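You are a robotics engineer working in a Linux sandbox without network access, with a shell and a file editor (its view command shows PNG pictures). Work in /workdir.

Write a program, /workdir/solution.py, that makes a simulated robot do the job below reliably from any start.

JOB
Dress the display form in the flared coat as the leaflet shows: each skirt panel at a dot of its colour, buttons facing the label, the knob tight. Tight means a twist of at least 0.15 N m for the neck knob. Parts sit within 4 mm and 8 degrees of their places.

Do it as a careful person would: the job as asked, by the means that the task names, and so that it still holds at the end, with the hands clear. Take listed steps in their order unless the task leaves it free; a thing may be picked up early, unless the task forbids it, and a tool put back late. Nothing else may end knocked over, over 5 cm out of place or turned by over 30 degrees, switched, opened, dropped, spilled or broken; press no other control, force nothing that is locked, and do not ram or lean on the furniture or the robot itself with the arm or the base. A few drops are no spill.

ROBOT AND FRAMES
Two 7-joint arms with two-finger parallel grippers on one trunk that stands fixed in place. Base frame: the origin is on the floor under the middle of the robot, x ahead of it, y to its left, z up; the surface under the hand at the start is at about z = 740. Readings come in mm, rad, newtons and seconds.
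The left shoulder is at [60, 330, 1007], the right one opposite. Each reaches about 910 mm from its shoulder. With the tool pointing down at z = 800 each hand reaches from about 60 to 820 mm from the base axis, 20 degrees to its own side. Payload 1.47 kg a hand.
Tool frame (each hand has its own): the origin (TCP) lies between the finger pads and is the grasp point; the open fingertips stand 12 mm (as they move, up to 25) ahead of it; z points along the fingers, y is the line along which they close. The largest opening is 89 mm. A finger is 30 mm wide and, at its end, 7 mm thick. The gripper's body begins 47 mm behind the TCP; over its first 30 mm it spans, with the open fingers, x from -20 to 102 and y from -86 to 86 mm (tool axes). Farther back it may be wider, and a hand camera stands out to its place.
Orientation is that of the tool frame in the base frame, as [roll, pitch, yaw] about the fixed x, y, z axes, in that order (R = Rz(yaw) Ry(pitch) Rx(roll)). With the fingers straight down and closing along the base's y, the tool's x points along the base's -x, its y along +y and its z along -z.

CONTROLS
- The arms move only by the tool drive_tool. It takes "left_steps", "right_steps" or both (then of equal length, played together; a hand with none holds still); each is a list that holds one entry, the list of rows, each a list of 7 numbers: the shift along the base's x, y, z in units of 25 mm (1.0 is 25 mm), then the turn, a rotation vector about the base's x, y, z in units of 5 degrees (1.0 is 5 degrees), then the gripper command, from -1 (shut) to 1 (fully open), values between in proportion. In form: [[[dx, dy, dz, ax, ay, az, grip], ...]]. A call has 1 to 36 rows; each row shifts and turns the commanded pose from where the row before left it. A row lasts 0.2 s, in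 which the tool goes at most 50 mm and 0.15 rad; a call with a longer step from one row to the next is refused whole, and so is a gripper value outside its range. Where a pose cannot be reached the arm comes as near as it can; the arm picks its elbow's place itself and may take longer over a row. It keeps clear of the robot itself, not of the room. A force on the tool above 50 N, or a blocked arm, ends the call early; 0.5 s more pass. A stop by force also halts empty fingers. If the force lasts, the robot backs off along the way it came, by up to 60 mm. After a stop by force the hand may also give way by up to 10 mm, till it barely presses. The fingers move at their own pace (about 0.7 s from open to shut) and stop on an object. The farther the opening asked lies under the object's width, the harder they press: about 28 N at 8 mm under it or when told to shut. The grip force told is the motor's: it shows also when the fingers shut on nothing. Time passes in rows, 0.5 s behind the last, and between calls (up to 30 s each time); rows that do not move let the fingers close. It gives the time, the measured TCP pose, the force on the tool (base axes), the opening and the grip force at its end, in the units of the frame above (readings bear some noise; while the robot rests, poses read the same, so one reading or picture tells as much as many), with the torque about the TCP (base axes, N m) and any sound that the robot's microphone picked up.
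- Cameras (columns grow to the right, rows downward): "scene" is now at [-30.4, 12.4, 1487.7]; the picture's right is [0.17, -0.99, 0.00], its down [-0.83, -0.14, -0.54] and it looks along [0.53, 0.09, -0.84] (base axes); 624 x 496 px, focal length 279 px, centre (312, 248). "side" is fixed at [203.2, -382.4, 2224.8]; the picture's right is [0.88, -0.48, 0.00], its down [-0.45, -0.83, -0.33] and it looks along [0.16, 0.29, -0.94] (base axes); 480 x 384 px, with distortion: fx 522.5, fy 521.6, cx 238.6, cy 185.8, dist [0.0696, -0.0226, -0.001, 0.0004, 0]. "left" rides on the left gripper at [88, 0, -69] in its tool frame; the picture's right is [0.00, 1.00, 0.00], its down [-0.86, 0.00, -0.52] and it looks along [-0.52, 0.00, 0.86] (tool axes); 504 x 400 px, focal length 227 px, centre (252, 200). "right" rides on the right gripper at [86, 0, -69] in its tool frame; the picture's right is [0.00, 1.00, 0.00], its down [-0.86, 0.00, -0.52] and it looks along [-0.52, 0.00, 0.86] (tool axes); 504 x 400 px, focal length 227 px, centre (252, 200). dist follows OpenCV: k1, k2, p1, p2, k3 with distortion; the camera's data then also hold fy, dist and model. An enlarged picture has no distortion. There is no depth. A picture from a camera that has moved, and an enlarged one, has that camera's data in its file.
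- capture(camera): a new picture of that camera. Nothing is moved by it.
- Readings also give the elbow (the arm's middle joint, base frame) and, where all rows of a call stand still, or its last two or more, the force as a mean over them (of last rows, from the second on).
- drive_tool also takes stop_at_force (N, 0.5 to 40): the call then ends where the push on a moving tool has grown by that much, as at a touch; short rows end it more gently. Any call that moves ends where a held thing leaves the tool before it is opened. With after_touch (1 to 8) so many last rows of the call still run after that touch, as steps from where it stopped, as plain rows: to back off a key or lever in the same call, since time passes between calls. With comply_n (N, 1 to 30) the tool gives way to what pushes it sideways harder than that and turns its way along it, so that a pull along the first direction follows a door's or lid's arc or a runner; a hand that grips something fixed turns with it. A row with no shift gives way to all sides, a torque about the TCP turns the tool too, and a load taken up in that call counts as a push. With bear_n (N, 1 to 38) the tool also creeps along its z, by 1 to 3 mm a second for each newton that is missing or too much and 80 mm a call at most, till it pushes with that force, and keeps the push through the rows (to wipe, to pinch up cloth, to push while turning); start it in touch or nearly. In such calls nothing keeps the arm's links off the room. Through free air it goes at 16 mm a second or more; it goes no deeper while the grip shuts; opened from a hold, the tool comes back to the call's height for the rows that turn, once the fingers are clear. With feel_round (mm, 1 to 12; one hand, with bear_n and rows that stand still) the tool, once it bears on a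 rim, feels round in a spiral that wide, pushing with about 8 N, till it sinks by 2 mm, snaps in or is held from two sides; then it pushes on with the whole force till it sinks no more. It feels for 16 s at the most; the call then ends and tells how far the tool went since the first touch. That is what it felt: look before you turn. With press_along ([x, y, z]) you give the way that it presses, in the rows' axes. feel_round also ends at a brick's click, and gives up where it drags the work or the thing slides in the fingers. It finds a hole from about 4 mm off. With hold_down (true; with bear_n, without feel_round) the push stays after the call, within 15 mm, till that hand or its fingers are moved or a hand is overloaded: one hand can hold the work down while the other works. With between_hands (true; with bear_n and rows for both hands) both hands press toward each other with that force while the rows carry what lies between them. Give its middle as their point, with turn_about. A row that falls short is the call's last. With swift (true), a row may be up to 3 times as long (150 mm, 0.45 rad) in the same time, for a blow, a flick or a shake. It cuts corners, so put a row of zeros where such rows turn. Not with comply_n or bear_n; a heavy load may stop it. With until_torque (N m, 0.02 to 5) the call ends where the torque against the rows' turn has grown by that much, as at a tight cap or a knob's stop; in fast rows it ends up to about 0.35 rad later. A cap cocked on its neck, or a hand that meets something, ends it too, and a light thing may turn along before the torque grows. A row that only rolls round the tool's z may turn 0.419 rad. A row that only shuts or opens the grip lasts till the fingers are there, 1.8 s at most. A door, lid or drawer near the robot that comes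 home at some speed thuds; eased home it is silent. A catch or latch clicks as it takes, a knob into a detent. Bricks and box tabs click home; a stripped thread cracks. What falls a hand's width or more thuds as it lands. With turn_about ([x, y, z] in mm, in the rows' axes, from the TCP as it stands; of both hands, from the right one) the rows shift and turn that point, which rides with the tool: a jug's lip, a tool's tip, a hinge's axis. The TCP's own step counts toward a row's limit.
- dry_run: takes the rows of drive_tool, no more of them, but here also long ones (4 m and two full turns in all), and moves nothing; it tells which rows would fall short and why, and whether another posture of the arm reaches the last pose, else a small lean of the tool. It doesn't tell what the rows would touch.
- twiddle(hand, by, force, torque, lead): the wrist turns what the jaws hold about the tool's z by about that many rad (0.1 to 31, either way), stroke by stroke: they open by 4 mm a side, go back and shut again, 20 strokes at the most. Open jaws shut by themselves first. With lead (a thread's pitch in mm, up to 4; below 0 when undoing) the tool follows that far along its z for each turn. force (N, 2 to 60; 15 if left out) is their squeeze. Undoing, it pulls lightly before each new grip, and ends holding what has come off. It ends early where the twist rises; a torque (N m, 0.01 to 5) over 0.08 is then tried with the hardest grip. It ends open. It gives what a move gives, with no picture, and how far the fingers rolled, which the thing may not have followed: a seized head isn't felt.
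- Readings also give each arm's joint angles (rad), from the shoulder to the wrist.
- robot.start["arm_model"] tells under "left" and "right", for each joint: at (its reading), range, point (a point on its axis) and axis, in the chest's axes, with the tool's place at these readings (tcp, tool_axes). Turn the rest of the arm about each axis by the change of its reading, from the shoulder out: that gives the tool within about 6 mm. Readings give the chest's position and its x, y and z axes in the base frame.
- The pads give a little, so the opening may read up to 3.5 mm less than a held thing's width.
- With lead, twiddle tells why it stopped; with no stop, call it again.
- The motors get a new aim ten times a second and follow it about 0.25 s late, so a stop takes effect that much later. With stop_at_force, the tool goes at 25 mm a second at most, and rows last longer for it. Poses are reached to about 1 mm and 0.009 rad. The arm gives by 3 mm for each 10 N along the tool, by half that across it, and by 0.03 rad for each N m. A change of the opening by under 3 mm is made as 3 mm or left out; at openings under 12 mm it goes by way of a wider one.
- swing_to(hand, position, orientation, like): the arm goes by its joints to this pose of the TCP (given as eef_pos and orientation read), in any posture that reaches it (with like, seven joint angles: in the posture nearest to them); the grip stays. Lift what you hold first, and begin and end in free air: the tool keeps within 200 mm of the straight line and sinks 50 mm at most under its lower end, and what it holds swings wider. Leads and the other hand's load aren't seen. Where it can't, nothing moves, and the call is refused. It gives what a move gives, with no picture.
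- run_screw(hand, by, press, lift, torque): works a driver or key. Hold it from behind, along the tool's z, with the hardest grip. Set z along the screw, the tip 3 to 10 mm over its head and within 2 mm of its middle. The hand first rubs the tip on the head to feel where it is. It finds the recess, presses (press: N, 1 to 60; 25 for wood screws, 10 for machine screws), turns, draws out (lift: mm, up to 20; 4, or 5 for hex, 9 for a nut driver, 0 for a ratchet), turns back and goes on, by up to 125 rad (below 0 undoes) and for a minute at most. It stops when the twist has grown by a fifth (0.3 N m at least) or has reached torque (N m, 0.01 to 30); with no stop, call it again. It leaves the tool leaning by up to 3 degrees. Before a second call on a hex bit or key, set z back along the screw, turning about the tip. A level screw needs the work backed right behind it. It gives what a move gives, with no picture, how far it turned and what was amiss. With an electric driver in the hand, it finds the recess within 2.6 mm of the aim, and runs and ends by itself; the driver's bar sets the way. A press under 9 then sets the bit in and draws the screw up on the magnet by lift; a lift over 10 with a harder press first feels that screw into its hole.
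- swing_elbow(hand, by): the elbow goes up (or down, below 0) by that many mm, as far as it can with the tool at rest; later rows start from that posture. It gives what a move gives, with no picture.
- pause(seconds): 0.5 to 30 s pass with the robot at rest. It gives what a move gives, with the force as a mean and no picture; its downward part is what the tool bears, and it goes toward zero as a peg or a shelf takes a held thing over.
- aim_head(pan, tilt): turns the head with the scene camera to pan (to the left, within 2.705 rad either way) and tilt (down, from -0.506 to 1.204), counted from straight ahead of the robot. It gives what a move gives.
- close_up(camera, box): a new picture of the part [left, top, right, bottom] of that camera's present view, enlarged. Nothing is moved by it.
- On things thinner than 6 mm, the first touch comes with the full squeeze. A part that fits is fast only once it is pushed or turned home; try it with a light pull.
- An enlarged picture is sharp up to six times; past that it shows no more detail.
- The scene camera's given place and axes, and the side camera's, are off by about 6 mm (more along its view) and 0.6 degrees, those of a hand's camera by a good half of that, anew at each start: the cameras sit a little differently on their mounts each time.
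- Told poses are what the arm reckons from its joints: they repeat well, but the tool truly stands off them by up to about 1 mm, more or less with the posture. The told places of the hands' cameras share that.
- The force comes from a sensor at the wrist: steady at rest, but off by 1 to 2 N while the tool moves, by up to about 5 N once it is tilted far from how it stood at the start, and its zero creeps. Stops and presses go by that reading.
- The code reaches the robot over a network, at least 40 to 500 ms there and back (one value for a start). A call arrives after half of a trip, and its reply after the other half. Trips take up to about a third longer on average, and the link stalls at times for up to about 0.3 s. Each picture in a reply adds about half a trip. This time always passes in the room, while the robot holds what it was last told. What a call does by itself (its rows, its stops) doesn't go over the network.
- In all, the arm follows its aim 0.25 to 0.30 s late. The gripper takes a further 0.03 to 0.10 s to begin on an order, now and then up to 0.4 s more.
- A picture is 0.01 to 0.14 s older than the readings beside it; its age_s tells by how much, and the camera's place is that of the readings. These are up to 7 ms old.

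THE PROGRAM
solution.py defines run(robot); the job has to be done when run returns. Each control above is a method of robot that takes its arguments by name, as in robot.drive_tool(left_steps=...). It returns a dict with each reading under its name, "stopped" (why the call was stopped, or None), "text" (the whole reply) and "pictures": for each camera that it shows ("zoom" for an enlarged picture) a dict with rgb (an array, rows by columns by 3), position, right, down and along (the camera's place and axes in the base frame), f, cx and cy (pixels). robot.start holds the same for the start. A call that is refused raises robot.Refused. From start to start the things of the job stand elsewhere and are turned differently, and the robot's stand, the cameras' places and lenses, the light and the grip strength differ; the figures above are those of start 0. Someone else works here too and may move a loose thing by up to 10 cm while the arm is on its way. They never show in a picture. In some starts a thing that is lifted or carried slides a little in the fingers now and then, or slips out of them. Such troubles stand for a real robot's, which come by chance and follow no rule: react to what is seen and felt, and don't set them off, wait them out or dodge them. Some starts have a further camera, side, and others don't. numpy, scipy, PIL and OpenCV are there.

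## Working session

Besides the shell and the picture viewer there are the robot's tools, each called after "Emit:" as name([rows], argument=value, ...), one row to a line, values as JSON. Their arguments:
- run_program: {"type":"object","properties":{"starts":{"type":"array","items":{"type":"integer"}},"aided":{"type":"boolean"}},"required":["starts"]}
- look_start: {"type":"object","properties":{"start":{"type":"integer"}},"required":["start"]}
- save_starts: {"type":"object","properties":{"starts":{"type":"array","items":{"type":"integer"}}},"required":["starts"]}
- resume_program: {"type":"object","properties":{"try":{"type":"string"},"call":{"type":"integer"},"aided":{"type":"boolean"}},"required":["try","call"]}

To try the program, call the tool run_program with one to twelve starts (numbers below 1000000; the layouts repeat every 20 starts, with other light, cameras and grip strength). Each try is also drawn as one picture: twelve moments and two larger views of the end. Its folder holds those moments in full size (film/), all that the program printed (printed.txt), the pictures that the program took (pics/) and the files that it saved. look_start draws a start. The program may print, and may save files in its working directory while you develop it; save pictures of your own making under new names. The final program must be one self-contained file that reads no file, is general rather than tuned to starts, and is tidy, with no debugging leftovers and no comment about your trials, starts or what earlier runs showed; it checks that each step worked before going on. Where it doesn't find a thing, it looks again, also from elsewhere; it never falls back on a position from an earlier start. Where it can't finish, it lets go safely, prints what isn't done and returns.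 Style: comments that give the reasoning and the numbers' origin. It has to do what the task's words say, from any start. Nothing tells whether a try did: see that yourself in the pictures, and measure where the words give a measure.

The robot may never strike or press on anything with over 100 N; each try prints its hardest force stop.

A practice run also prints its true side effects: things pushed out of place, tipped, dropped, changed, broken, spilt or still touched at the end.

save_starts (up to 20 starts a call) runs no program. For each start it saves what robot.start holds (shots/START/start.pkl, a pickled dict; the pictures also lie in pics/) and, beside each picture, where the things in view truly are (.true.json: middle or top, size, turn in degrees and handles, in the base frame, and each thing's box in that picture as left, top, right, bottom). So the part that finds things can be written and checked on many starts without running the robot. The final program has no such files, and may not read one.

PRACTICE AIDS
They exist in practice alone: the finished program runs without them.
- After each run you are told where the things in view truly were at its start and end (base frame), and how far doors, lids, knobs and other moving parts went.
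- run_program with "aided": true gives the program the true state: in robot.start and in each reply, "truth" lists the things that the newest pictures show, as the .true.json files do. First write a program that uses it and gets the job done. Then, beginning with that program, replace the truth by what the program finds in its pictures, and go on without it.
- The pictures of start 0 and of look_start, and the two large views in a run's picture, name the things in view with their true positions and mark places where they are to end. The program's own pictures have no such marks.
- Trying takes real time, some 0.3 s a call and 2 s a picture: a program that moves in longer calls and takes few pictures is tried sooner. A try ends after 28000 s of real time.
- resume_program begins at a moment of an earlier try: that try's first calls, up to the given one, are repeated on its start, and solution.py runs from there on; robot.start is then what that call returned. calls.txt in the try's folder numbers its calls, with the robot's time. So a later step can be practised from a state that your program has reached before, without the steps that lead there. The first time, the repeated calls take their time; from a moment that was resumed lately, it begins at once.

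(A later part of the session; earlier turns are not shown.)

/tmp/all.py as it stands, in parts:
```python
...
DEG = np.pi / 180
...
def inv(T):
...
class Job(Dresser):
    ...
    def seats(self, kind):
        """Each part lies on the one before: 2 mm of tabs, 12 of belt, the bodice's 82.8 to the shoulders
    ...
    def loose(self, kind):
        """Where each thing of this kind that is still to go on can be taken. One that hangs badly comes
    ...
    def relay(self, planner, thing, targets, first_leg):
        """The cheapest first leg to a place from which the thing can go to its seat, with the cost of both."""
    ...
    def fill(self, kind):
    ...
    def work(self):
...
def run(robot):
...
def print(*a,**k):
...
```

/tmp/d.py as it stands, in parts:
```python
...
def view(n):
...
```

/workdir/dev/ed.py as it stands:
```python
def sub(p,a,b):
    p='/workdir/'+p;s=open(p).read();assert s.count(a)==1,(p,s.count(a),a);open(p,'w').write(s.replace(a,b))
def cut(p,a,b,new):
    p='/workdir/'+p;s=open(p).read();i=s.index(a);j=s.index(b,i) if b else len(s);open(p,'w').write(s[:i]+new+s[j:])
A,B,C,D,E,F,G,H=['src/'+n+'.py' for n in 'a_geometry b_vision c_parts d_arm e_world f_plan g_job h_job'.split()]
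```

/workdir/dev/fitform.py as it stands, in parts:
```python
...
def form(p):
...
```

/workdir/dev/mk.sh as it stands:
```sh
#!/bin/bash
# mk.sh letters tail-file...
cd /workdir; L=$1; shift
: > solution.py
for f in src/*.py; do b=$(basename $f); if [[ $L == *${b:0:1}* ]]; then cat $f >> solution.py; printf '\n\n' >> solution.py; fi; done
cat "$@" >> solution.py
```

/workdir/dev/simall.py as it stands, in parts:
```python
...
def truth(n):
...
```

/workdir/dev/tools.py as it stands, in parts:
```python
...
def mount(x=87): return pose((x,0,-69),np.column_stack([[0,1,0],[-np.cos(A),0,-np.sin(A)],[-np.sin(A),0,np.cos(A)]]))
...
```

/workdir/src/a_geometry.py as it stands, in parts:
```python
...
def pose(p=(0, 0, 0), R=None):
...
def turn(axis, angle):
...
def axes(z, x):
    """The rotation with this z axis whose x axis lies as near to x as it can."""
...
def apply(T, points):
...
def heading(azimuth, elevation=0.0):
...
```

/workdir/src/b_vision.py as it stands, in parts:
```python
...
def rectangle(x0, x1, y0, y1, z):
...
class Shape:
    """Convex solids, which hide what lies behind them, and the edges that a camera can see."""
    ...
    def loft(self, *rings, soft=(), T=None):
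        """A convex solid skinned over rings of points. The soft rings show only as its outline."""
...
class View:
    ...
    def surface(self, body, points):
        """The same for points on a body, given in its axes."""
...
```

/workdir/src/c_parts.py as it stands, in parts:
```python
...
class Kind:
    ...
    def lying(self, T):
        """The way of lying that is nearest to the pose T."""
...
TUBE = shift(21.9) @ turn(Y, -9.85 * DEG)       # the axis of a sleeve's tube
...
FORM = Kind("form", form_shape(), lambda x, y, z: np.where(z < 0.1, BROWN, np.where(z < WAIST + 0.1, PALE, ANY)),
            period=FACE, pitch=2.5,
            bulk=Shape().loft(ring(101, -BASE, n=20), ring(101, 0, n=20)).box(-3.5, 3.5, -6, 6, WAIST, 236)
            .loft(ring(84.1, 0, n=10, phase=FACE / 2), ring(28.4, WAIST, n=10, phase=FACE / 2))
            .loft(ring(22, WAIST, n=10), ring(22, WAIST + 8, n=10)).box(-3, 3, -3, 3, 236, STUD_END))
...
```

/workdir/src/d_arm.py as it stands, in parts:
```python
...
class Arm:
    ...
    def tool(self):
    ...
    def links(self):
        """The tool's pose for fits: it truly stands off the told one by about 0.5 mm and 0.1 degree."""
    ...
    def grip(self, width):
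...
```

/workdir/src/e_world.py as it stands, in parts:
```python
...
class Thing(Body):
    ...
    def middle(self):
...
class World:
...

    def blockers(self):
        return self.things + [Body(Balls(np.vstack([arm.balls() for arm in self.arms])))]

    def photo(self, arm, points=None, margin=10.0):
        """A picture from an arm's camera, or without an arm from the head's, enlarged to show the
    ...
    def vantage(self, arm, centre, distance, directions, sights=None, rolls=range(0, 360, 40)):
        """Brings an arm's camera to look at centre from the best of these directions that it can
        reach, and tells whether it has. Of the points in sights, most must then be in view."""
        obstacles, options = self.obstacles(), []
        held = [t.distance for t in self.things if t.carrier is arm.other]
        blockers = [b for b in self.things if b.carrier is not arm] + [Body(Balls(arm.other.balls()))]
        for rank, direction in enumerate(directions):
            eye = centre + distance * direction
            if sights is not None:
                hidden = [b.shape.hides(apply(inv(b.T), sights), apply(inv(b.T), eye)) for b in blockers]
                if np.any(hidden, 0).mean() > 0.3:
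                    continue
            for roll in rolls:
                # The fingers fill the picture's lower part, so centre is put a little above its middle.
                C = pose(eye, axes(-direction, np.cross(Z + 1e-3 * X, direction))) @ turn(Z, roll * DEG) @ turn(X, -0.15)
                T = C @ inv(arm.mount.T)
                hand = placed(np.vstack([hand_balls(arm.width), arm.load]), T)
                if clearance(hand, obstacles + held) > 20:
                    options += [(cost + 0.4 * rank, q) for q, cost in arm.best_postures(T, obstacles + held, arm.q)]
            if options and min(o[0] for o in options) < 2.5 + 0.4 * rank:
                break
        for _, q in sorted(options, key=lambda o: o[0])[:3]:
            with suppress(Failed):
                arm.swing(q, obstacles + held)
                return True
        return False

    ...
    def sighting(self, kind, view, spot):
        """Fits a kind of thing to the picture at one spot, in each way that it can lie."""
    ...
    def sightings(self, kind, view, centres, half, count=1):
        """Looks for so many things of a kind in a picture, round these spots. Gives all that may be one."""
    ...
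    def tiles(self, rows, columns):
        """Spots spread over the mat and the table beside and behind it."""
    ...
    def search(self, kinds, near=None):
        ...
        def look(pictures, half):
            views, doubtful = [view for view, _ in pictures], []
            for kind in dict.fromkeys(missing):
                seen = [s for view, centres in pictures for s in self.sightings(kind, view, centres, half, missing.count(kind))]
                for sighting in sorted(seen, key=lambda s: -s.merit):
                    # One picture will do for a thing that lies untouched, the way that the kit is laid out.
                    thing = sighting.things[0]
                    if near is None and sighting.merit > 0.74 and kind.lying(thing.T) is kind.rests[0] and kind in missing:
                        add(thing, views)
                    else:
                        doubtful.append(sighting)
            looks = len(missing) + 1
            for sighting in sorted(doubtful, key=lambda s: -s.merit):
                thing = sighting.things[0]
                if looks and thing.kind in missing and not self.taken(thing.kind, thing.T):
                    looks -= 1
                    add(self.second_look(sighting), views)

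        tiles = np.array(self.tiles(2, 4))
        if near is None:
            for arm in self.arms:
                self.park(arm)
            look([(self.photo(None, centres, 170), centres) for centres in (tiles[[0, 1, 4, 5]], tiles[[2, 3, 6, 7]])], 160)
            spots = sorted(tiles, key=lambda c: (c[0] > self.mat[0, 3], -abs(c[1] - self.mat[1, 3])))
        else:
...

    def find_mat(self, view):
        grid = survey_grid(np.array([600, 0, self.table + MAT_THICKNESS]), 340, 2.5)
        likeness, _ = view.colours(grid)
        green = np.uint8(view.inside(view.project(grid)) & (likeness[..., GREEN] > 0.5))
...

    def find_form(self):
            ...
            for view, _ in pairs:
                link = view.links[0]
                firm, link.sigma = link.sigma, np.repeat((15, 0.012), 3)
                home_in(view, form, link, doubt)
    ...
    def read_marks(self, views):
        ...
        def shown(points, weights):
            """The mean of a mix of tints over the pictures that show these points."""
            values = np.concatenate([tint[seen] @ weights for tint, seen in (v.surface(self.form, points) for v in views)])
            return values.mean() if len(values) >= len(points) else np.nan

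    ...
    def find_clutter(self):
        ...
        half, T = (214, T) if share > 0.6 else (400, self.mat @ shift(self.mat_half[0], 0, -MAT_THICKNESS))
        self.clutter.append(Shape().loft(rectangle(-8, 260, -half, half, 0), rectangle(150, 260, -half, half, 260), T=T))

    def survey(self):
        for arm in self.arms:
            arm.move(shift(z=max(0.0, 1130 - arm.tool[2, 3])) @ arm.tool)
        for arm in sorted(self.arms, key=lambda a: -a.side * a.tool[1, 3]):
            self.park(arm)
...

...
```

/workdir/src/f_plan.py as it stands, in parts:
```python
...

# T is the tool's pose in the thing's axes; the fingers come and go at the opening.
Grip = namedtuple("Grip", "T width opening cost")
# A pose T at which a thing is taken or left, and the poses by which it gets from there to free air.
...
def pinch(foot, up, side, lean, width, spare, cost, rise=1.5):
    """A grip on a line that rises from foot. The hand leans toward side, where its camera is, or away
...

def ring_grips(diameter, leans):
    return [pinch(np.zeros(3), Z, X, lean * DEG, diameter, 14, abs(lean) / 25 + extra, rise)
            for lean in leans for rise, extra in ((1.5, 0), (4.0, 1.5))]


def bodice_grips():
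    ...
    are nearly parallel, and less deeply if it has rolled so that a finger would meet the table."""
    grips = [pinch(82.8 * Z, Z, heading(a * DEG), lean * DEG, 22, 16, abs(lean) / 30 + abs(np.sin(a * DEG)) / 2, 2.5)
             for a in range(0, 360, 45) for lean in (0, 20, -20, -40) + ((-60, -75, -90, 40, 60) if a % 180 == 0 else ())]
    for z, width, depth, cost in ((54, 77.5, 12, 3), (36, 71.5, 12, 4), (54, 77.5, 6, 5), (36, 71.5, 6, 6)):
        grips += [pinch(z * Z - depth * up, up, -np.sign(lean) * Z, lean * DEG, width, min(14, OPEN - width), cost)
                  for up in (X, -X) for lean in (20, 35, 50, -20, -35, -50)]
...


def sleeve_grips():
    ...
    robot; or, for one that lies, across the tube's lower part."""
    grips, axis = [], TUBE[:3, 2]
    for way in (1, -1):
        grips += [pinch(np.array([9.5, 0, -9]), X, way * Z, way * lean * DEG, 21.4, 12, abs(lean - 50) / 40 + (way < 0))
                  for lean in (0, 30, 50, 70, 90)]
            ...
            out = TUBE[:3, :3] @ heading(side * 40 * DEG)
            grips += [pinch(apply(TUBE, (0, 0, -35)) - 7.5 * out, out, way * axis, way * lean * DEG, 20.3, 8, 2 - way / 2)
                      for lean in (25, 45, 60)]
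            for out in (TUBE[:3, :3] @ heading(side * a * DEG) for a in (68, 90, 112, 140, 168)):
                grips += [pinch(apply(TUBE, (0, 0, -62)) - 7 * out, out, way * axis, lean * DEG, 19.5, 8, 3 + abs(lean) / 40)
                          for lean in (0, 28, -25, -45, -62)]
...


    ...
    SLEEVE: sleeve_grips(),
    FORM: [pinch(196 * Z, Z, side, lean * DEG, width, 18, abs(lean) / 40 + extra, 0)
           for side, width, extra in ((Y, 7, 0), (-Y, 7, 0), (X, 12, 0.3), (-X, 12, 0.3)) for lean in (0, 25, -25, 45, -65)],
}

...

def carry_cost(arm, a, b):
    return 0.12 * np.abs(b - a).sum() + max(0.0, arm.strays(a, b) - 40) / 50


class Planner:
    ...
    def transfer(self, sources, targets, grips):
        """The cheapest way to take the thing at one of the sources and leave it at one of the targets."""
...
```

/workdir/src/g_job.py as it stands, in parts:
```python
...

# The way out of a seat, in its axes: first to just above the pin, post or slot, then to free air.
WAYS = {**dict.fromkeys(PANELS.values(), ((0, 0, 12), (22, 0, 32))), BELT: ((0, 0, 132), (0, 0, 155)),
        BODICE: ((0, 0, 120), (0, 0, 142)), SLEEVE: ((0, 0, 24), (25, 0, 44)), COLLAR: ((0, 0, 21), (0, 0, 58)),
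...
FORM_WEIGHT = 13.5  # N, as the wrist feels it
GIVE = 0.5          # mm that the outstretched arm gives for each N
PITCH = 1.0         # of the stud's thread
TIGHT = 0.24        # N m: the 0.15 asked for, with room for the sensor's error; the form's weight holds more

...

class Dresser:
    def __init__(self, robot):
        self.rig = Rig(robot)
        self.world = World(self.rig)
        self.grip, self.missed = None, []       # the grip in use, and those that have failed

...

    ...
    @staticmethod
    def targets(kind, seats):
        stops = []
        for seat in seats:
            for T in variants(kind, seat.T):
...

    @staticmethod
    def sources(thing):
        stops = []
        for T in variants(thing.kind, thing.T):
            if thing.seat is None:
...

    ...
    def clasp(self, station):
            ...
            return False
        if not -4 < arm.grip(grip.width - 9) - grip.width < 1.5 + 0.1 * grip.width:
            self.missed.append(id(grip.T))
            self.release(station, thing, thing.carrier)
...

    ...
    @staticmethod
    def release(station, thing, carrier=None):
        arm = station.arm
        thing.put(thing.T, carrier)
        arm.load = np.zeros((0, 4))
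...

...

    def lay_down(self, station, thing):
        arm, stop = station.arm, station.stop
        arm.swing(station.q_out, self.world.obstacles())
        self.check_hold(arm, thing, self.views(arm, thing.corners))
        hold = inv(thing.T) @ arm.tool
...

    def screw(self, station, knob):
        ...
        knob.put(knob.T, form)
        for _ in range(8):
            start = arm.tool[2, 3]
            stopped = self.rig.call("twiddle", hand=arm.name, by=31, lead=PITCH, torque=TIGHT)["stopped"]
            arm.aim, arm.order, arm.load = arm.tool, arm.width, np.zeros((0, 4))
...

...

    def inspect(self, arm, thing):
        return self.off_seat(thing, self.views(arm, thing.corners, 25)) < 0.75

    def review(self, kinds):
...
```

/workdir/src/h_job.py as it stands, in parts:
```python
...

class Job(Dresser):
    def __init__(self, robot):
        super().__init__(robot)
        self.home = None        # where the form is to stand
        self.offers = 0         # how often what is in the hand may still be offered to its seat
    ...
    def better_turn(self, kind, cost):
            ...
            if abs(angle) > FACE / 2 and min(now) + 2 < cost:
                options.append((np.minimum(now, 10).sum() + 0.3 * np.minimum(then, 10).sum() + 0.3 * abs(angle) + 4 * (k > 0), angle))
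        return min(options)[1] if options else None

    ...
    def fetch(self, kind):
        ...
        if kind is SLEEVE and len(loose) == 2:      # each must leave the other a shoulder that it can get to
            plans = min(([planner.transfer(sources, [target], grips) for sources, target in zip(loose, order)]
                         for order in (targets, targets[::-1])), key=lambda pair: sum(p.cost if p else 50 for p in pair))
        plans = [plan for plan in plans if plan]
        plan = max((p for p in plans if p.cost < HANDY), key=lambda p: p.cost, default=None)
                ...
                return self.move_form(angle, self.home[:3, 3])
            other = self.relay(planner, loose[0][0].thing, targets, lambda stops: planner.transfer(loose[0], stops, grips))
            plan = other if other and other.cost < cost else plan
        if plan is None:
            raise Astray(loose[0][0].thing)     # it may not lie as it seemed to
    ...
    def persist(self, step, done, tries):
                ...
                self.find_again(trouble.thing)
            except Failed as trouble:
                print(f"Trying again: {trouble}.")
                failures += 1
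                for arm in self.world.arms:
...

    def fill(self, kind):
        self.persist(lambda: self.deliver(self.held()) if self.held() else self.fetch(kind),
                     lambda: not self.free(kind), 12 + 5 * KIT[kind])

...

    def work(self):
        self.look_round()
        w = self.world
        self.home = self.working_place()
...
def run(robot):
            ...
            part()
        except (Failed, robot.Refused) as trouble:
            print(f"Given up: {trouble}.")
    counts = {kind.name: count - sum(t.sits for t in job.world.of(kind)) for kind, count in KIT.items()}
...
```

```bash
cd /workdir && cat > /tmp/e2.py <<'EOF'
exec(open('/workdir/dev/ed.py').read())
sub(E,'''            for roll in rolls:
                # The fingers fill the picture's lower part, so centre is put a little above its middle.
                C = pose(eye, axes(-direction, np.cross(Z + 1e-3 * X, direction))) @ turn(Z, roll * DEG) @ turn(X, -0.15)
                T = C @ inv(arm.mount.T)
''','''            camera = pose(eye, axes(-direction, np.cross(Z + 1e-3 * X, direction)))
            for roll in rolls:
                # The fingers fill the picture's lower part, so centre is put a little above its middle.
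                T = camera @ turn(Z, roll * DEG) @ turn(X, -0.15) @ inv(arm.mount.T)
''')
sub(E,'''                seen = [s for view, centres in pictures for s in self.sightings(kind, view, centres, half, missing.count(kind))]
''','''                seen = [s for view, centres in pictures
                        for s in self.sightings(kind, view, centres, half, missing.count(kind))]
''')
sub(E,'''                    if near is None and sighting.merit > 0.74 and kind.lying(thing.T) is kind.rests[0] and kind in missing:
''','''                    plain = near is None and sighting.merit > 0.74 and kind.lying(thing.T) is kind.rests[0]
                    if plain and kind in missing:
''')
sub(E,'''            look([(self.photo(None, centres, 170), centres) for centres in (tiles[[0, 1, 4, 5]], tiles[[2, 3, 6, 7]])], 160)
''','''            halves = tiles[[0, 1, 4, 5]], tiles[[2, 3, 6, 7]]
            look([(self.photo(None, centres, 170), centres) for centres in halves], 160)
''')
sub(E,'''            values = np.concatenate([tint[seen] @ weights for tint, seen in (v.surface(self.form, points) for v in views)])
''','''            samples = (v.surface(self.form, points) for v in views)
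            values = np.concatenate([tint[seen] @ weights for tint, seen in samples])
''')
sub(E,'''        self.clutter.append(Shape().loft(rectangle(-8, 260, -half, half, 0), rectangle(150, 260, -half, half, 260), T=T))
''','''        wedge = rectangle(-8, 260, -half, half, 0), rectangle(150, 260, -half, half, 260)
        self.clutter.append(Shape().loft(*wedge, T=T))
''')
sub(E,'''    def find_mat(self, view):
''','''    def find_mat(self, view):
        """The mat is the largest green patch at the table's height, within 850 mm of a point ahead."""
''')
sub(E,'''    def survey(self):
        for arm in self.arms:
''','''    def survey(self):
        """Finds the mat, the form, each part of the kit, and what else is in the arms' way."""
        for arm in self.arms:       # first well above all that may stand on the table
''')
sub(E,'''    def blockers(self):
''','''    def blockers(self):
        """What may block a camera's sight: the things, and last the arms."""
''')
sub(E,'''            link = view.links[0]
''','''            link = view.links[0]
''') if 0 else None
# ---- planning
sub(F,'''# T is the tool's pose in the thing's axes; the fingers come and go at the opening.
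''','''# Costs only rank the choices: a plain, roomy move costs nothing, and each awkwardness adds about 1.
# T is the tool's pose in the thing's axes; the fingers come and go at the opening. The widths are those
# of the shapes above, where the pads meet them.
''')
sub(F,'''    grips = [pinch(82.8 * Z, Z, heading(a * DEG), lean * DEG, 22, 16, abs(lean) / 30 + abs(np.sin(a * DEG)) / 2, 2.5)
             for a in range(0, 360, 45) for lean in (0, 20, -20, -40) + ((-60, -75, -90, 40, 60) if a % 180 == 0 else ())]
''','''    grips = [pinch(82.8 * Z, Z, heading(a * DEG), lean * DEG, 22, 16, abs(lean) / 30 + abs(np.sin(a * DEG)) / 2, 2.5)
             for a in range(0, 360, 45)
             for lean in (0, 20, -20, -40) + ((-60, -75, -90, 40, 60) if a % 180 == 0 else ())]
''')
sub(F,'''    grips, axis = [], TUBE[:3, 2]
''','''    grips, axis = [], TUBE[:3, 2]
    upper, lower = apply(TUBE, (0, 0, -35)), apply(TUBE, (0, 0, -62))
''')
sub(F,'''pinch(apply(TUBE, (0, 0, -35)) - 7.5 * out''','''pinch(upper - 7.5 * out''')
sub(F,'''pinch(apply(TUBE, (0, 0, -62)) - 7 * out''','''pinch(lower - 7 * out''')
sub(F,'''    FORM: [pinch(196 * Z, Z, side, lean * DEG, width, 18, abs(lean) / 40 + extra, 0)
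           for side, width, extra in ((Y, 7, 0), (-Y, 7, 0), (X, 12, 0.3), (-X, 12, 0.3)) for lean in (0, 25, -25, 45, -65)],
''','''    FORM: [pinch(196 * Z, Z, side, lean * DEG, width, 18, abs(lean) / 40 + extra, 0)      # by its flat post
           for side, width, extra in ((Y, 7, 0), (-Y, 7, 0), (X, 12, 0.3), (-X, 12, 0.3))
           for lean in (0, 25, -25, 45, -65)],
''')
sub(F,'''def ring_grips(diameter, leans):
''','''def ring_grips(diameter, leans):
    """Across a round thing: as low as the pads can go, or a little higher where something is in their way."""
''')
sub(F,'''def carry_cost(arm, a, b):
''','''def carry_cost(arm, a, b):
    """Of two ways to carry a thing, the better has less turning of the joints and swings out less."""
''')
# ---- handling
sub(G,'''# The way out of a seat, in its axes: first to just above the pin, post or slot, then to free air.
''','''# The way out of a seat, in its axes: first till the part is about 4 mm above the tip of its pin, the post's
# stud or the mouth of its slot, as the shapes give them, and then on to free air.
''')
sub(G,'''GIVE = 0.5          # mm that the outstretched arm gives for each N
PITCH = 1.0         # of the stud's thread
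''','''GIVE = 0.5          # mm that the outstretched arm gives for each N: the 0.3 described, and its links' sag
PITCH = 1.0         # of the stud's thread, which has the size of M6
''')
sub(G,'''class Dresser:
    def __init__''','''class Dresser:
    """The single moves of the job, each checked by sight or by feel."""

    def __init__''')
sub(G,'''    def targets(kind, seats):
''','''    def targets(kind, seats):
        """The stops at which a kind of thing goes into these seats."""
''')
sub(G,'''    def sources(thing):
''','''    def sources(thing):
        """The stops at which a thing is taken from where it lies or hangs."""
''')
sub(G,'''        if not -4 < arm.grip(grip.width - 9) - grip.width < 1.5 + 0.1 * grip.width:
''','''        # 8 mm under the width gives the full squeeze, and the opening may then read up to 3.5 mm less.
        if not -4 < arm.grip(grip.width - 9) - grip.width < 1.5 + 0.1 * grip.width:
''')
sub(G,'''    def lay_down(self, station, thing):
''','''    def lay_down(self, station, thing):
        """Lowers a held thing till it touches the mat and lets go. If it has shifted in the hand, it stays
        held, so that another place is planned."""
''')
sub(G,'''        for _ in range(8):
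            start = arm.tool[2, 3]
''','''        for _ in range(8):      # one call makes about 3 turns, and the knob has about 7 to go
            start = arm.tool[2, 3]
''')
sub(G,'''    def inspect(self, arm, thing):
''','''    def inspect(self, arm, thing):
        """Whether a thing sits well, with a quarter of what is allowed kept for the error in measuring."""
''')
sub(G,'''    def release(station, thing, carrier=None):
''','''    def release(station, thing, carrier=None):
        """Opens the fingers, leaves the thing to its new carrier, and draws the hand back."""
''')
# ---- job
sub(H,'''class Job(Dresser):
    def __init__''','''class Job(Dresser):
    """What to do next, and what to do when it has not worked."""

    def __init__''')
sub(H,'''                options.append((np.minimum(now, 10).sum() + 0.3 * np.minimum(then, 10).sum() + 0.3 * abs(angle) + 4 * (k > 0), angle))
''','''                work = np.minimum(now, 10).sum() + 0.3 * np.minimum(then, 10).sum()
                options.append((work + 0.3 * abs(angle) + 4 * (k > 0), angle))
''')
sub(H,'''            plans = min(([planner.transfer(sources, [target], grips) for sources, target in zip(loose, order)]
                         for order in (targets, targets[::-1])), key=lambda pair: sum(p.cost if p else 50 for p in pair))
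''','''            pairs = ([planner.transfer(sources, [target], grips) for sources, target in zip(loose, order)]
                     for order in (targets, targets[::-1]))
            plans = min(pairs, key=lambda pair: sum(p.cost if p else 50 for p in pair))
''')
sub(H,'''            other = self.relay(planner, loose[0][0].thing, targets, lambda stops: planner.transfer(loose[0], stops, grips))
''','''            other = self.relay(planner, loose[0][0].thing, targets,
                               lambda stops: planner.transfer(loose[0], stops, grips))
''')
sub(H,'''    def fill(self, kind):
''','''    def fill(self, kind):
        """Fills all the seats of one kind. Each part takes two steps; the rest is room for mishaps."""
''')
sub(H,'''    def work(self):
''','''    def work(self):
        """Dresses the form. If it has been turned for the skirt, it is turned back before the belt goes on."""
''')
sub(H,'''            except Failed as trouble:
                print(f"Trying again: {trouble}.")
''','''            except (Failed, self.rig.robot.Refused) as trouble:
                print(f"Trying again: {trouble}.")
''')
import subprocess
print(subprocess.run("cd /workdir; awk 'length>120{print FILENAME\":\"FNR\": \"$0}' src/*.py",shell=True,capture_output=True,text=True).stdout)
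EOF
python3 /tmp/e2.py; grep -h "twiddle" runs/036*/trace.txt | head -30; cat dev/dbg.py | head -120
```

```text
[647] twiddle 31 18.5 7 None [661.1, 160.7, 1042.0]
[651] twiddle 31 15.533 6 None [660.8, 160.7, 1037.9]
[655] twiddle 31 4.049 5 the twist at the wrist rose to the torque asked for [661.1, 160.8, 1038.4]
[632] twiddle 31 21.118 7 None [509.2, 60.4, 1045.4]
[635] twiddle 31 16.057 6 None [509.7, 60.8, 1042.0]
[639] twiddle 31 1.012 2 the twist at the wrist rose to the torque asked for [510.1, 60.8, 1043.5]
[625] twiddle 31 18.675 7 None [459.9, 59.5, 1042.3]
[629] twiddle 31 18.85 7 None [460.4, 59.6, 1039.1]
[633] twiddle 31 1.012 2 the twist at the wrist rose to the torque asked for [460.1, 59.2, 1038.9]
[680] twiddle 31 16.057 6 None [610.0, 59.5, 1042.9]
[684] twiddle 31 15.533 6 None [610.1, 59.5, 1040.6]
[688] twiddle 31 6.353 5 the twist at the wrist rose to the torque asked for [609.6, 59.9, 1039.5]
[703] twiddle 31 20.42 7 None [559.1, 63.3, 1041.5]
[707] twiddle 31 15.708 6 None [559.1, 63.3, 1039.6]
[711] twiddle 31 1.902 3 the twist at the wrist rose to the torque asked for [560.0, 63.4, 1039.7]
[652] twiddle 31 19.024 7 None [616.1, 24.2, 1042.1]
[656] twiddle 31 15.708 6 None [616.3, 24.7, 1040.0]
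[660] twiddle 31 3.176 4 the twist at the wrist rose to the torque asked for [616.1, 23.8, 1039.6]
# dev hooks: overlays, checkpoints, timing
import os,glob
_n=[0]
def _draw(view,bodies):
    im=view.rgb.copy()
    for b,col in bodies:
        for u in view.outline(b,4)[1].round().astype(int):im[u[1],u[0]]=col
    return im
def _save(self,name,views,main):
    w=self.world;ims=[_draw(v,[(t,(0,255,255) if t in main else (0,255,0)) for t in w.things]) for v in views]
    W=np.zeros((500,sum(i.shape[1] for i in ims),3),np.uint8);x=0
    for i in ims:W[:i.shape[0],x:x+i.shape[1]]=i[:500];x+=i.shape[1]
    Image.fromarray(W).save(f'o{self.rig.robot.n:04d}_{name}.jpg',quality=88)
def _wrap(cls,name,after):
    f=getattr(cls,name)
    def g(self,*a,**k):
        r=f(self,*a,**k);after(self,r,*a,**k);return r
    setattr(cls,name,g)
def _p(self,*a):print(f'[{self.rig.robot.n} {self.rig.now["time"]:.0f}s]',*a,flush=True)
def _tw(T):t=twist(T);t[3:]/=DEG;return t.round(1)
_refit=Dresser.refit
def refit(self,thing,views,*a,**k):
    T0=thing.T;r=_refit(self,thing,views,*a,**k)
    self._v=views
    if not getattr(self,'_rev',0) or r<.6:_p(self,'refit',thing.kind.name,round(r,2),len(views),'moved',_tw(inv(T0)@thing.T))
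    if thing.carrier is None or r<.7:_save(self,'refit',views,[thing])
    return r
Dresser.refit=refit
def _sight(self,r,arm,thing,seat):
    _p(self,'  sight',_tw(inv(seat.base.T@seat.T)@thing.T),'F',arm.reading('contact_force').round(1),'w',arm.width);_save(self,'sight',self._v,[thing])
_wrap(Dresser,'sight',_sight)
def _insp(self,r,arm,thing):
    _p(self,'INSPECT',thing.kind.name,r,_tw(inv(thing.seat.base.T@thing.seat.T)@thing.T),'form',self.world.form.T[:3,3].round(1),round(yaw_of(self.world.form.T)/DEG,1));_save(self,'inspect',self._v,[thing])
_wrap(Dresser,'inspect',_insp)
def _take(self,r,st,**k):
    g=st.grip;_p(self,'take',st.stop.thing.kind.name,st.arm.name,r,'cost',round(st.cost,1),'grip',[i for i,h in enumerate(GRIPS[st.stop.thing.kind]) if h.T is g.T],'w',st.arm.width,'F',st.arm.reading('contact_force').round(1))
_wrap(Dresser,'clasp',_take)
def _drive(self,r,*a,**k):
    if not r:print(f'[{self.rig.robot.n}]    stopped:',self.rig.now['stopped'][11:75],self.reading('contact_force').round(1),flush=True)
_wrap(Arm,'drive',_drive)
KINDS={k.name:k for k in [FORM,*PANELS.values(),BELT,BODICE,SLEEVE,RACK,COLLAR,DISC,KNOB]}
def checkpoint(d,name=''):
    w=d.world;ix=lambda c:None if c is None else c.name if isinstance(c,Arm) else w.things.index(c)
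    S=dict(things=[(t.kind.name,t.T,ix(t.carrier),t.seat and (ix(t.seat.base),t.seat.T)) for t in w.things],clutter=[c.__dict__ for c in w.clutter],
      w={k:getattr(w,k) for k in('table','mat','mat_half','casts','faces')},scene=w.scene_camera.prior,arms={a.name:(a.mount.T,a.order,a.load,a.aim) for a in w.arms},
      start=Recorder.pack(None,d.rig.robot.start),now={k:v for k,v in d.rig.now.items() if k!='pictures'},extra={k:v for k,v in d.__dict__.items() if isinstance(v,np.ndarray)})
    pickle.dump(S,open(f'ck{d.rig.robot.n:04d}.pkl','wb'));_p(d,'checkpoint',name,round(_time.time()-_T0))
def restore(robot,path):
    S=pickle.load(open(path,'rb'));st=S['start'];st['pictures']={k:{**p,'rgb':cv2.imdecode(p['rgb'],1)} for k,p in st['pictures'].items()}
    live=robot.start;robot.start=st;robot.n=int(path[-8:-4]);d=Job(robot);w=d.world;d.rig.now.update(S['now']);d.rig.now.update({k:v for k,v in live.items() if k!='pictures'})
    w.upset=True;w.__dict__.update(S['w']);d.__dict__.update(S['extra']);w.scene_camera=Link(S['scene']);w.clutter=[]
    for c in S['clutter']:s=Shape();s.__dict__.update(c);w.clutter.append(s)
    for a in w.arms:m,a.order,a.load,a.aim=S['arms'][a.name];a.mount=Link(m)
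    w.things=[Thing(KINDS[k],T) for k,T,_,_ in S['things']];w.form=w.things[0]
    for t,(k,T,c,seat) in zip(w.things,S['things']):
        if c is not None:t.put(T,d.rig.arms[c] if isinstance(c,str) else w.things[c])
        if c==0:t.loosen(SETTLED,T)
        if seat:t.seat=Seat(w.things[seat[0]],seat[1]);t.sits=True
        if t.kind is RACK:t.shape=RACK.bulk
    return d
_T0=_time.time()

def _ck(self,r,*a):
    if not any(len(a.load) for a in self.world.arms):checkpoint(self)
_wrap(Job,'deliver',_ck)
_wrap(Job,'move_form',lambda self,r,a,p:_p(self,'FORM turned',round(a/DEG),self.world.form.T[:3,3].round(1),round(yaw_of(self.world.form.T)/DEG,1)))
_wrap(Job,'lay_down',lambda self,r,st,t:_p(self,'LAID',t.kind.name,t.middle.round(0),t.carrier))
_wrap(World,'survey',lambda self,r:print('survey',[(t.kind.name[:5],*t.middle.round(0).tolist()) for t in self.things if t.kind not in PANELS.values()],round(_time.time()-_T0)))
_fa=Job.find_again
def find_again(self,t):
    _p(self,'ASTRAY',t.kind.name,t.middle.round(0),t.carrier and getattr(t.carrier,'name','on form'));checkpoint(self);_fa(self,t)
    n=self.world.things[-1];_p(self,'FOUND',n.kind.name,n.middle.round(0),'up',n.T[2,:3].round(2));checkpoint(self)
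Job.find_again=find_again
_sw=Arm.swing
def swing(self,goal,obs):
    q=self.q;_sw(self,goal,obs)
    if len(self.load):print('   carried: strays(direct)',round(self.strays(q,goal)),'dq',np.abs(goal-q).sum().round(1))
Arm.swing=swing
def _off(self,r,thing,views):
    if getattr(self,'_rev',0):_p(self,'  review',thing.kind.name,round(r,2),_tw(inv(thing.seat.base.T@thing.seat.T)@thing.T),len(views))
_wrap(Dresser,'off_seat',_off)
_rv=Dresser.review
def review(self,kinds):
    self._rev=1
    try:_rv(self,kinds)
    finally:self._rev=0
    _save(self,'review',self._v,[]);checkpoint(self,'review')
Dresser.review=review
_call=Rig.call
def call(self,c,**k):
    r=_call(self,c,**k)
    if c=='twiddle':print(f'[{self.robot.n}] twiddle',k['by'],r['fingers rolled'],r['strokes'],r['stopped'],r[k['hand']+'_eef_pos'],flush=True)
    return r
Rig.call=call
_wrap(Job,'set_aside',lambda self,r,t:_p(self,'SET ASIDE',t.kind.name))
def _sl(self,r,s):
    t=s.things[0];print(f'[{self.rig.robot.n}] second look',t.kind.name,round(s.merit,2),t.middle.round(0),t.T[2,:3].round(2),'->',r and (r.middle.round(0),r.T[2,:3].round(2)),self._m[-1:],len(self._m))
    if r:_save(types.SimpleNamespace(world=types.SimpleNamespace(things=self.things+[r]),rig=self.rig),'second',self._vs,[r])
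import types
_me=World.merit
def merit(self,thing,views,doubt,free=None):
    r=_me(self,thing,views,doubt,free);self._vs=views
    if len(views)==1:self._m=[]
    else:self._m=sorted(getattr(self,'_m',[])+[round(r,2)])
    return r
World.merit=merit
_wrap(World,'second_look',_sl)
```

```bash
cd /workdir && cat > /tmp/e3.py <<'EOF'
exec(open('/workdir/dev/ed.py').read())
sub(G,'the knob has about 7 to go','the knob has about 6 to go')
sub(G,'for each N: the 0.3 described, and its links\' sag','for each N; the robot\'s description has 0.3')
sub(G,'''first till the part is about 4 mm above the tip of its pin, the post's
# stud or the mouth of its slot, as the shapes give them, and then on to free air.''','''first till the part is about 4 mm clear of the pin, stud, neck or slot
# that takes it, as the shapes give them, and then on to free air.''')
sub(H,'''        except (Failed, robot.Refused) as trouble:
''','''        except Exception as trouble:    # whatever has stopped the work, the hands still let go and go clear
''')
EOF
python3 /tmp/e3.py; python3 dev/shadow.py | grep -v "undefined \[\]"; cat dev/simall.py; cat dev/off.py; ls shots | tr '\n' ' '
```

```text
"""ideal-robot run of the whole plan on the 20 layouts"""
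exec(open('/workdir/dev/off.py').read());print=_b.print
import json,time
class Fake:
    n=0;Refused=KeyError
    def __init__(s,n):s.start=pickle.load(open(f'/workdir/shots/{n}/start.pkl','rb'))
def truth(n):
    T={}
    for f in glob.glob(f'/workdir/shots/{n}/pics/*.true.json'):
        for t in json.load(open(f))['things']:T[(t['name'],*t['centre'])]=t
    return list(T.values())
def setq(a,q):
    T=a.tool_at(q);now=a.rig.now;now[a.name+'_joint angles']=q;now[a.name+'_eef_pos']=T[:3,3];now[a.name+'_orientation']=Rotation.from_matrix(T[:3,:3]).as_euler('xyz');a.aim=T
World.set_down=lambda s,k,T:shift(z=s.sunk(k,T))@T
def job(n):
    d=Job(Fake(n));w=d.world;tr=truth(n)
    P=np.array([t['centre'] for t in tr if 'panel' in t['name']]);F=np.array([round((P[:,0].min()+152-10)/50)*50+10,(P[:,1].min()+P[:,1].max())/2])
    w.mat=shift(F[0]-20,F[1],749);w.mat_half=np.array([178.5,438.5])
    w.form=Thing(FORM,shift(*F,765)@turn(Z,np.pi));w.things=[w.form];w.faces={RED:range(0,10,2),PALE:range(1,10,2)}
    for c,s in((RED,1),(PALE,-1)):
        for k in range(5):
            K=PANELS[c];R=K.rests[0];dd=-apply(R,(0,0,0))[:2];yaw=s*np.pi/2-np.arctan2(dd[1],dd[0])
            w.things.append(Thing(K,shift(F[0]-152+66*k,F[1]+s*213,749)@turn(Z,yaw)@R))
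    rack=Thing(RACK,shift(F[0]+60,F[1]+365,749));rack.shape=RACK.bulk;w.things+=[rack]+[Thing(SLEEVE,rack.T@h) for h in HOOKS]
    for t in tr:
        K={'waist belt':BELT,'coat bodice':BODICE,'stand collar':COLLAR,'neck disc':DISC}.get(t['name'])
        if K:
            c=t['centre'];T=shift(c[0],c[1],749)@turn(Z,(t['yaw']+(90 if K is BODICE else 0))*DEG)@K.rests[1 if t['tilt']>60 else 0]
            if t['tilt']<60:
                m=apply(T,K.middle);o=unit([w.beyond_mat(m+e)-w.beyond_mat(m) for e in np.eye(3)]);T=pose(m)@turn(np.cross(Z,o),t['tilt']*DEG)@pose(-m)@T
            w.things.append(Thing(K,w.set_down(K,T)))
    w.things.append(Thing(KNOB,w.set_down(KNOB,shift(F[0]+130,F[1]-315,749))))
    w.clutter=[Shape().loft(ring(95,740,at=(F[0]+325,F[1]+510),n=12),ring(70,815,at=(F[0]+325,F[1]+510),n=12)),
        Shape().loft(rectangle(-8,260,-214,214,0),rectangle(150,260,-214,214,260),T=shift(F[0]+225,F[1]+20,740)@turn(Z,-6*DEG))]
    for a in w.arms:setq(a,Arm.REST)
    return d,F
def ideal(d,log):
    w=d.world
    def swing(a,q,what):
        if a.route(q,w.obstacles()) is None:log.append('NOROUTE-'+what)
        setq(a,q)
    def clasp(st):
        t=st.stop.thing;a=st.arm;setq(a.other,Arm.REST);d.rig.now[a.name+'_width']=st.grip.opening;swing(a,st.q_back,'take')
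        d.rig.now[a.name+'_width']=st.grip.width;setq(a,st.q_out);d.grip=st.grip;t.seat=None;t.put(a.tool@inv(st.grip.T),a);d.note_load(a,t)
        if t is not w.form:log.append(f'{t.kind.name[:2]}{a.name[0].upper()}{[i for i,h in enumerate(GRIPS[t.kind]) if h.T is st.grip.T][0]}'+('' if d.offers else '*'))
        return True
    def leave(st,t,T,c=None):
        a=st.arm;t.put(T,c);a.load=np.zeros((0,4));setq(a,st.q_back);d.rig.now[a.name+'_width']=st.grip.opening
    def haul(st):
        T=shift(z=-6)@st.stop.way[-1];log.append(f'turn{wrap(yaw_of(T)-yaw_of(st.stop.T))/DEG:.0f}');a=st.arm;w.form.put(T);a.load=np.zeros((0,4))
        setq(a,a.follow(st.q_out,[st.stop.way[-1]@st.grip.T@st.back],[],Arm.REST));w.park(a)
    def insert(st,t):
        t.put(st.stop.tag.base.T@st.stop.tag.T,st.arm)
        if st.cost>2:log[-1]+=f'({st.cost:.0f})'
        return True
    def lay(st,t):swing(st.arm,st.q_out,'lay');leave(st,t,st.stop.T)
    def screw(st,t):leave(st,t,t.T,w.form);t.sits=True
    def again(t):raise Failed('no plan '+t.kind.name)
    d.clasp=clasp;d.lift=lambda st:0;d.haul=haul;d.insert=insert;d.lay_down=lay;d.screw=screw;d.find_again=again
    d.release=lambda st,t,c=None:leave(st,t,t.T,c);d.inspect=lambda a,t:True;d.check_hold=lambda *a:0;d.views=lambda *a:0;d.review=lambda k:0
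    w.survey=lambda:0;w.find_form_again=lambda x:0;d.deliver=types.MethodType(_deliver,d);d.move_form=types.MethodType(_mf,d)
    for a in w.arms:a.swing=(lambda a:lambda q,o:swing(a,q,'swing'))(a)
g0={};exec(compile(''.join(open(f).read()+'\n\n' for f in sorted(glob.glob('/workdir/src/*.py'))),'s','exec'),g0)
_deliver=types.FunctionType(g0['Job'].deliver.__code__,globals());_mf=types.FunctionType(g0['Job'].move_form.__code__,globals())
if __name__=='__main__':
  for n in map(int,sys.argv[1:]):
    d,F=job(n);log=[];ideal(d,log);t0=time.time()
    try:d.work()
    except Failed as e:log.append('FAILED '+str(e))
    print(n,F,round(time.time()-t0),*log,flush=True)
"""offline world from a checkpoint"""
import sys,subprocess,types,pickle,glob
sys.path.insert(0,'/workdir/dev')
src=''.join(open(f).read()+'\n\n' for f in sorted(glob.glob('/workdir/src/*.py')))+open('/workdir/dev/rec.py').read()+open('/workdir/dev/dbg.py').read()
open('/tmp/all.py','w').write(src);exec(compile(src,'/tmp/all.py','exec'))
class Dummy:
    start={};Refused=KeyError
def ck(path):
    return restore(Dummy(),path if path[0]=='/' else '/workdir/runs/'+path)
0 1 10 11 12 13 14 15 16 17 18 19 2 3 4 5 6 7 8 9 
```

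```bash
cd /workdir && dev/mk.sh abcdefgh /dev/null && python3 - <<'EOF'
s=open('/workdir/solution.py').read().rstrip('\n')+'\n'
open('/workdir/solution.py','w').write(s)
import ast;ast.parse(s);print(len(s.splitlines()))
EOF
cp solution.py final_v1.py; cat > /tmp/dist.py <<'EOF'
exec(open('/workdir/dev/simall.py').read().split("if __name__")[0])
rows={}
for n in range(20):
    tr=truth(n);P=np.array([t['centre'] for t in tr if 'panel' in t['name']]);F=np.array([round((P[:,0].min()+152-10)/50)*50+10,(P[:,1].min()+P[:,1].max())/2])
    s=f'{n:2d} F{F.round()} '
    for nm in ('coat bodice','waist belt','stand collar','neck disc'):
        for t in tr:
            if t['name']==nm:s+=f" {nm[-4:]}{(np.array(t['centre'][:2])-F).round().astype(int).tolist()} t{t['tilt']:.0f}";break
    print(s)
EOF
python3 /tmp/dist.py; grep -h "^survey" runs/036*/trace.txt runs/030*/trace.txt | cut -c1-330
```

```text
2550
 0 F[510. 110.]  dice[-173, 362] t0 belt[-190, -423] t17 llar[134, -418] t0 disc[20, -415] t0
 1 F[660. 160.]  dice[154, 407] t0 belt[-177, -393] t0 llar[3, -427] t0 disc[-16, -367] t0
 2 F[560. 110.]  dice[-60, 354] t0 belt[22, -431] t0 llar[-208, -301] t24 disc[-194, -369] t0
 3 F[610.  60.]  dice[-74, 514] t88 belt[111, -422] t0 llar[-152, -391] t0 disc[-129, -446] t29
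 4 F[610.  10.]  dice[-105, 395] t0 belt[-75, -383] t0 llar[59, -430] t0 disc[3, -425] t0
 5 F[510.  60.]  dice[-95, 482] t0 belt[-190, -76] t0 llar[-3, -357] t0 disc[-23, -445] t31
 6 F[610.  60.]  dice[-99, 523] t88 belt[-160, -378] t0 llar[-43, -390] t0 disc[35, -360] t0
 7 F[460.  60.]  dice[-53, 472] t11 belt[-176, -391] t0 llar[-99, -381] t0 disc[4, -410] t0
 8 F[460. -40.]  dice[149, 340] t0 belt[-111, -434] t0 llar[5, -357] t0 disc[38, -427] t0
 9 F[610.  60.]  dice[227, 309] t88 belt[146, -449] t12 llar[-105, -445] t31 disc[-83, -365] t0
10 F[560. 160.]  dice[-106, 422] t0 belt[4, -446] t16 llar[-159, -379] t0 disc[5, -356] t0
11 F[510. 160.]  dice[-92, 432] t0 belt[57, -432] t0 llar[-94, -412] t0 disc[-184, -379] t0
12 F[510. -40.]  dice[-51, 376] t0 belt[-195, -360] t0 llar[114, -438] t0 disc[-154, -438] t0
13 F[460. -40.]  dice[-3, 529] t88 belt[-104, -417] t0 llar[-195, -423] t0 disc[-32, -407] t0
14 F[560.  10.]  dice[146, 432] t0 belt[-102, -379] t0 llar[-181, -379] t0 disc[90, -422] t0
15 F[560.  60.]  dice[232, 375] t88 belt[-143, -408] t0 llar[115, -412] t0 disc[57, -431] t0
16 F[610. 110.]  dice[-10, 364] t0 belt[-147, -393] t0 llar[-66, -388] t0 disc[93, -428] t0
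17 F[660.  10.]  dice[-9, 399] t0 belt[34, -410] t0 llar[-183, -96] t0 disc[-44, -416] t0
18 F[460.  60.]  dice[-21, 365] t0 belt[-83, -429] t0 llar[-181, -396] t0 disc[35, -360] t0
19 F[560.  10.]  dice[-170, 417] t0 belt[119, -437] t0 llar[-85, -429] t0 disc[-10, -423] t0
survey [('form', 660.0, 160.0, 884.0), ('sleev', 720.0, 525.0, 808.0), ('belt', 481.0, -233.0, 755.0), ('bodic', 817.0, 568.0, 799.0), ('colla', 661.0, -267.0, 755.0), ('neck ', 644.0, -207.0, 753.0), ('knob', 803.0, -225.0, 762.0), ('sleev', 720.0, 493.0, 815.0), ('sleev', 720.0, 556.0, 815.0)] 172
survey [('form', 510.0, 60.0, 885.0), ('sleev', 569.0, 425.0, 808.0), ('belt', 320.0, -16.0, 755.0), ('bodic', 415.0, 543.0, 790.0), ('colla', 506.0, -297.0, 755.0), ('neck ', 485.0, -384.0, 752.0), ('knob', 600.0, -342.0, 762.0), ('sleev', 569.0, 393.0, 815.0), ('sleev', 569.0, 457.0, 815.0)] 170
survey [('form', 460.0, 60.0, 884.0), ('sleev', 521.0, 425.0, 807.0), ('belt', 284.0, -331.0, 755.0), ('bodic', 409.0, 535.0, 792.0), ('colla', 361.0, -322.0, 755.0), ('neck ', 463.0, -350.0, 753.0), ('knob', 529.0, -339.0, 762.0), ('sleev', 521.0, 393.0, 815.0), ('sleev', 521.0, 457.0, 815.0)] 164
survey [('form', 610.0, 60.0, 884.0), ('sleev', 669.0, 425.0, 807.0), ('belt', 756.0, -388.0, 752.0), ('colla', 509.0, -388.0, 750.0), ('neck ', 528.0, -306.0, 753.0), ('knob', 745.0, -282.0, 762.0), ('bodic', 837.0, 370.0, 768.0), ('sleev', 669.0, 394.0, 815.0), ('sleev', 669.0, 457.0, 815.0)] 181
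survey [('form', 560.0, 60.0, 885.0), ('sleev', 620.0, 425.0, 808.0), ('belt', 418.0, -349.0, 755.0), ('colla', 675.0, -352.0, 755.0), ('neck ', 618.0, -371.0, 753.0), ('knob', 658.0, -299.0, 762.0), ('bodic', 792.0, 435.0, 768.0), ('sleev', 620.0, 457.0, 815.0), ('sleev', 620.0, 394.0, 815.0)] 200
survey [('form', 660.0, 10.0, 885.0), ('sleev', 720.0, 375.0, 808.0), ('belt', 693.0, -400.0, 755.0), ('bodic', 655.0, 412.0, 798.0), ('colla', 476.0, -86.0, 755.0), ('neck ', 614.0, -406.0, 754.0), ('knob', 776.0, -348.0, 762.0), ('sleev', 720.0, 343.0, 815.0), ('sleev', 720.0, 407.0, 815.0)] 149
survey [('form', 511.0, 59.0, 884.0), ('sleev', 571.0, 425.0, 807.0), ('belt', 320.0, -16.0, 754.0), ('bodic', 416.0, 543.0, 789.0), ('colla', 507.0, -298.0, 754.0), ('neck ', 488.0, -387.0, 749.0), ('knob', 601.0, -343.0, 761.0), ('sleev', 571.0, 393.0, 814.0), ('sleev', 571.0, 457.0, 814.0)] 227
survey [('form', 460.0, 60.0, 884.0), ('sleev', 520.0, 425.0, 807.0), ('belt', 283.0, -331.0, 755.0), ('bodic', 409.0, 535.0, 791.0), ('colla', 361.0, -322.0, 755.0), ('neck ', 463.0, -350.0, 753.0), ('knob', 529.0, -339.0, 762.0), ('sleev', 520.0, 393.0, 815.0), ('sleev', 520.0, 457.0, 815.0)] 202
survey [('form', 610.0, 60.0, 884.0), ('sleev', 669.0, 425.0, 807.0), ('belt', 750.0, -387.0, 755.0), ('colla', 506.0, -387.0, 751.0), ('neck ', 526.0, -306.0, 753.0), ('knob', 744.0, -282.0, 762.0), ('bodic', 836.0, 368.0, 766.0), ('sleev', 669.0, 393.0, 815.0), ('sleev', 669.0, 457.0, 815.0)] 252
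survey [('form', 460.0, -40.0, 884.0), ('sleev', 520.0, 325.0, 808.0), ('belt', 356.0, -457.0, 755.0), ('neck ', 427.0, -447.0, 753.0), ('knob', 558.0, -399.0, 762.0), ('bodic', 457.0, 489.0, 767.0), ('colla', 265.0, -464.0, 755.0), ('sleev', 520.0, 293.0, 815.0), ('sleev', 520.0, 357.0, 815.0)] 249
survey [('form', 559.0, 11.0, 884.0), ('sleev', 618.0, 375.0, 808.0), ('belt', 456.0, -369.0, 755.0), ('bodic', 702.0, 438.0, 802.0), ('colla', 377.0, -369.0, 755.0), ('neck ', 647.0, -411.0, 753.0), ('knob', 706.0, -362.0, 762.0), ('sleev', 618.0, 343.0, 815.0), ('sleev', 618.0, 407.0, 815.0)] 237
survey [('form', 660.0, 11.0, 884.0), ('sleev', 720.0, 375.0, 807.0), ('belt', 694.0, -400.0, 755.0), ('colla', 477.0, -86.0, 754.0), ('neck ', 616.0, -406.0, 753.0), ('knob', 778.0, -349.0, 762.0), ('bodic', 652.0, 411.0, 800.0), ('sleev', 720.0, 344.0, 815.0), ('sleev', 720.0, 407.0, 815.0)] 232
```

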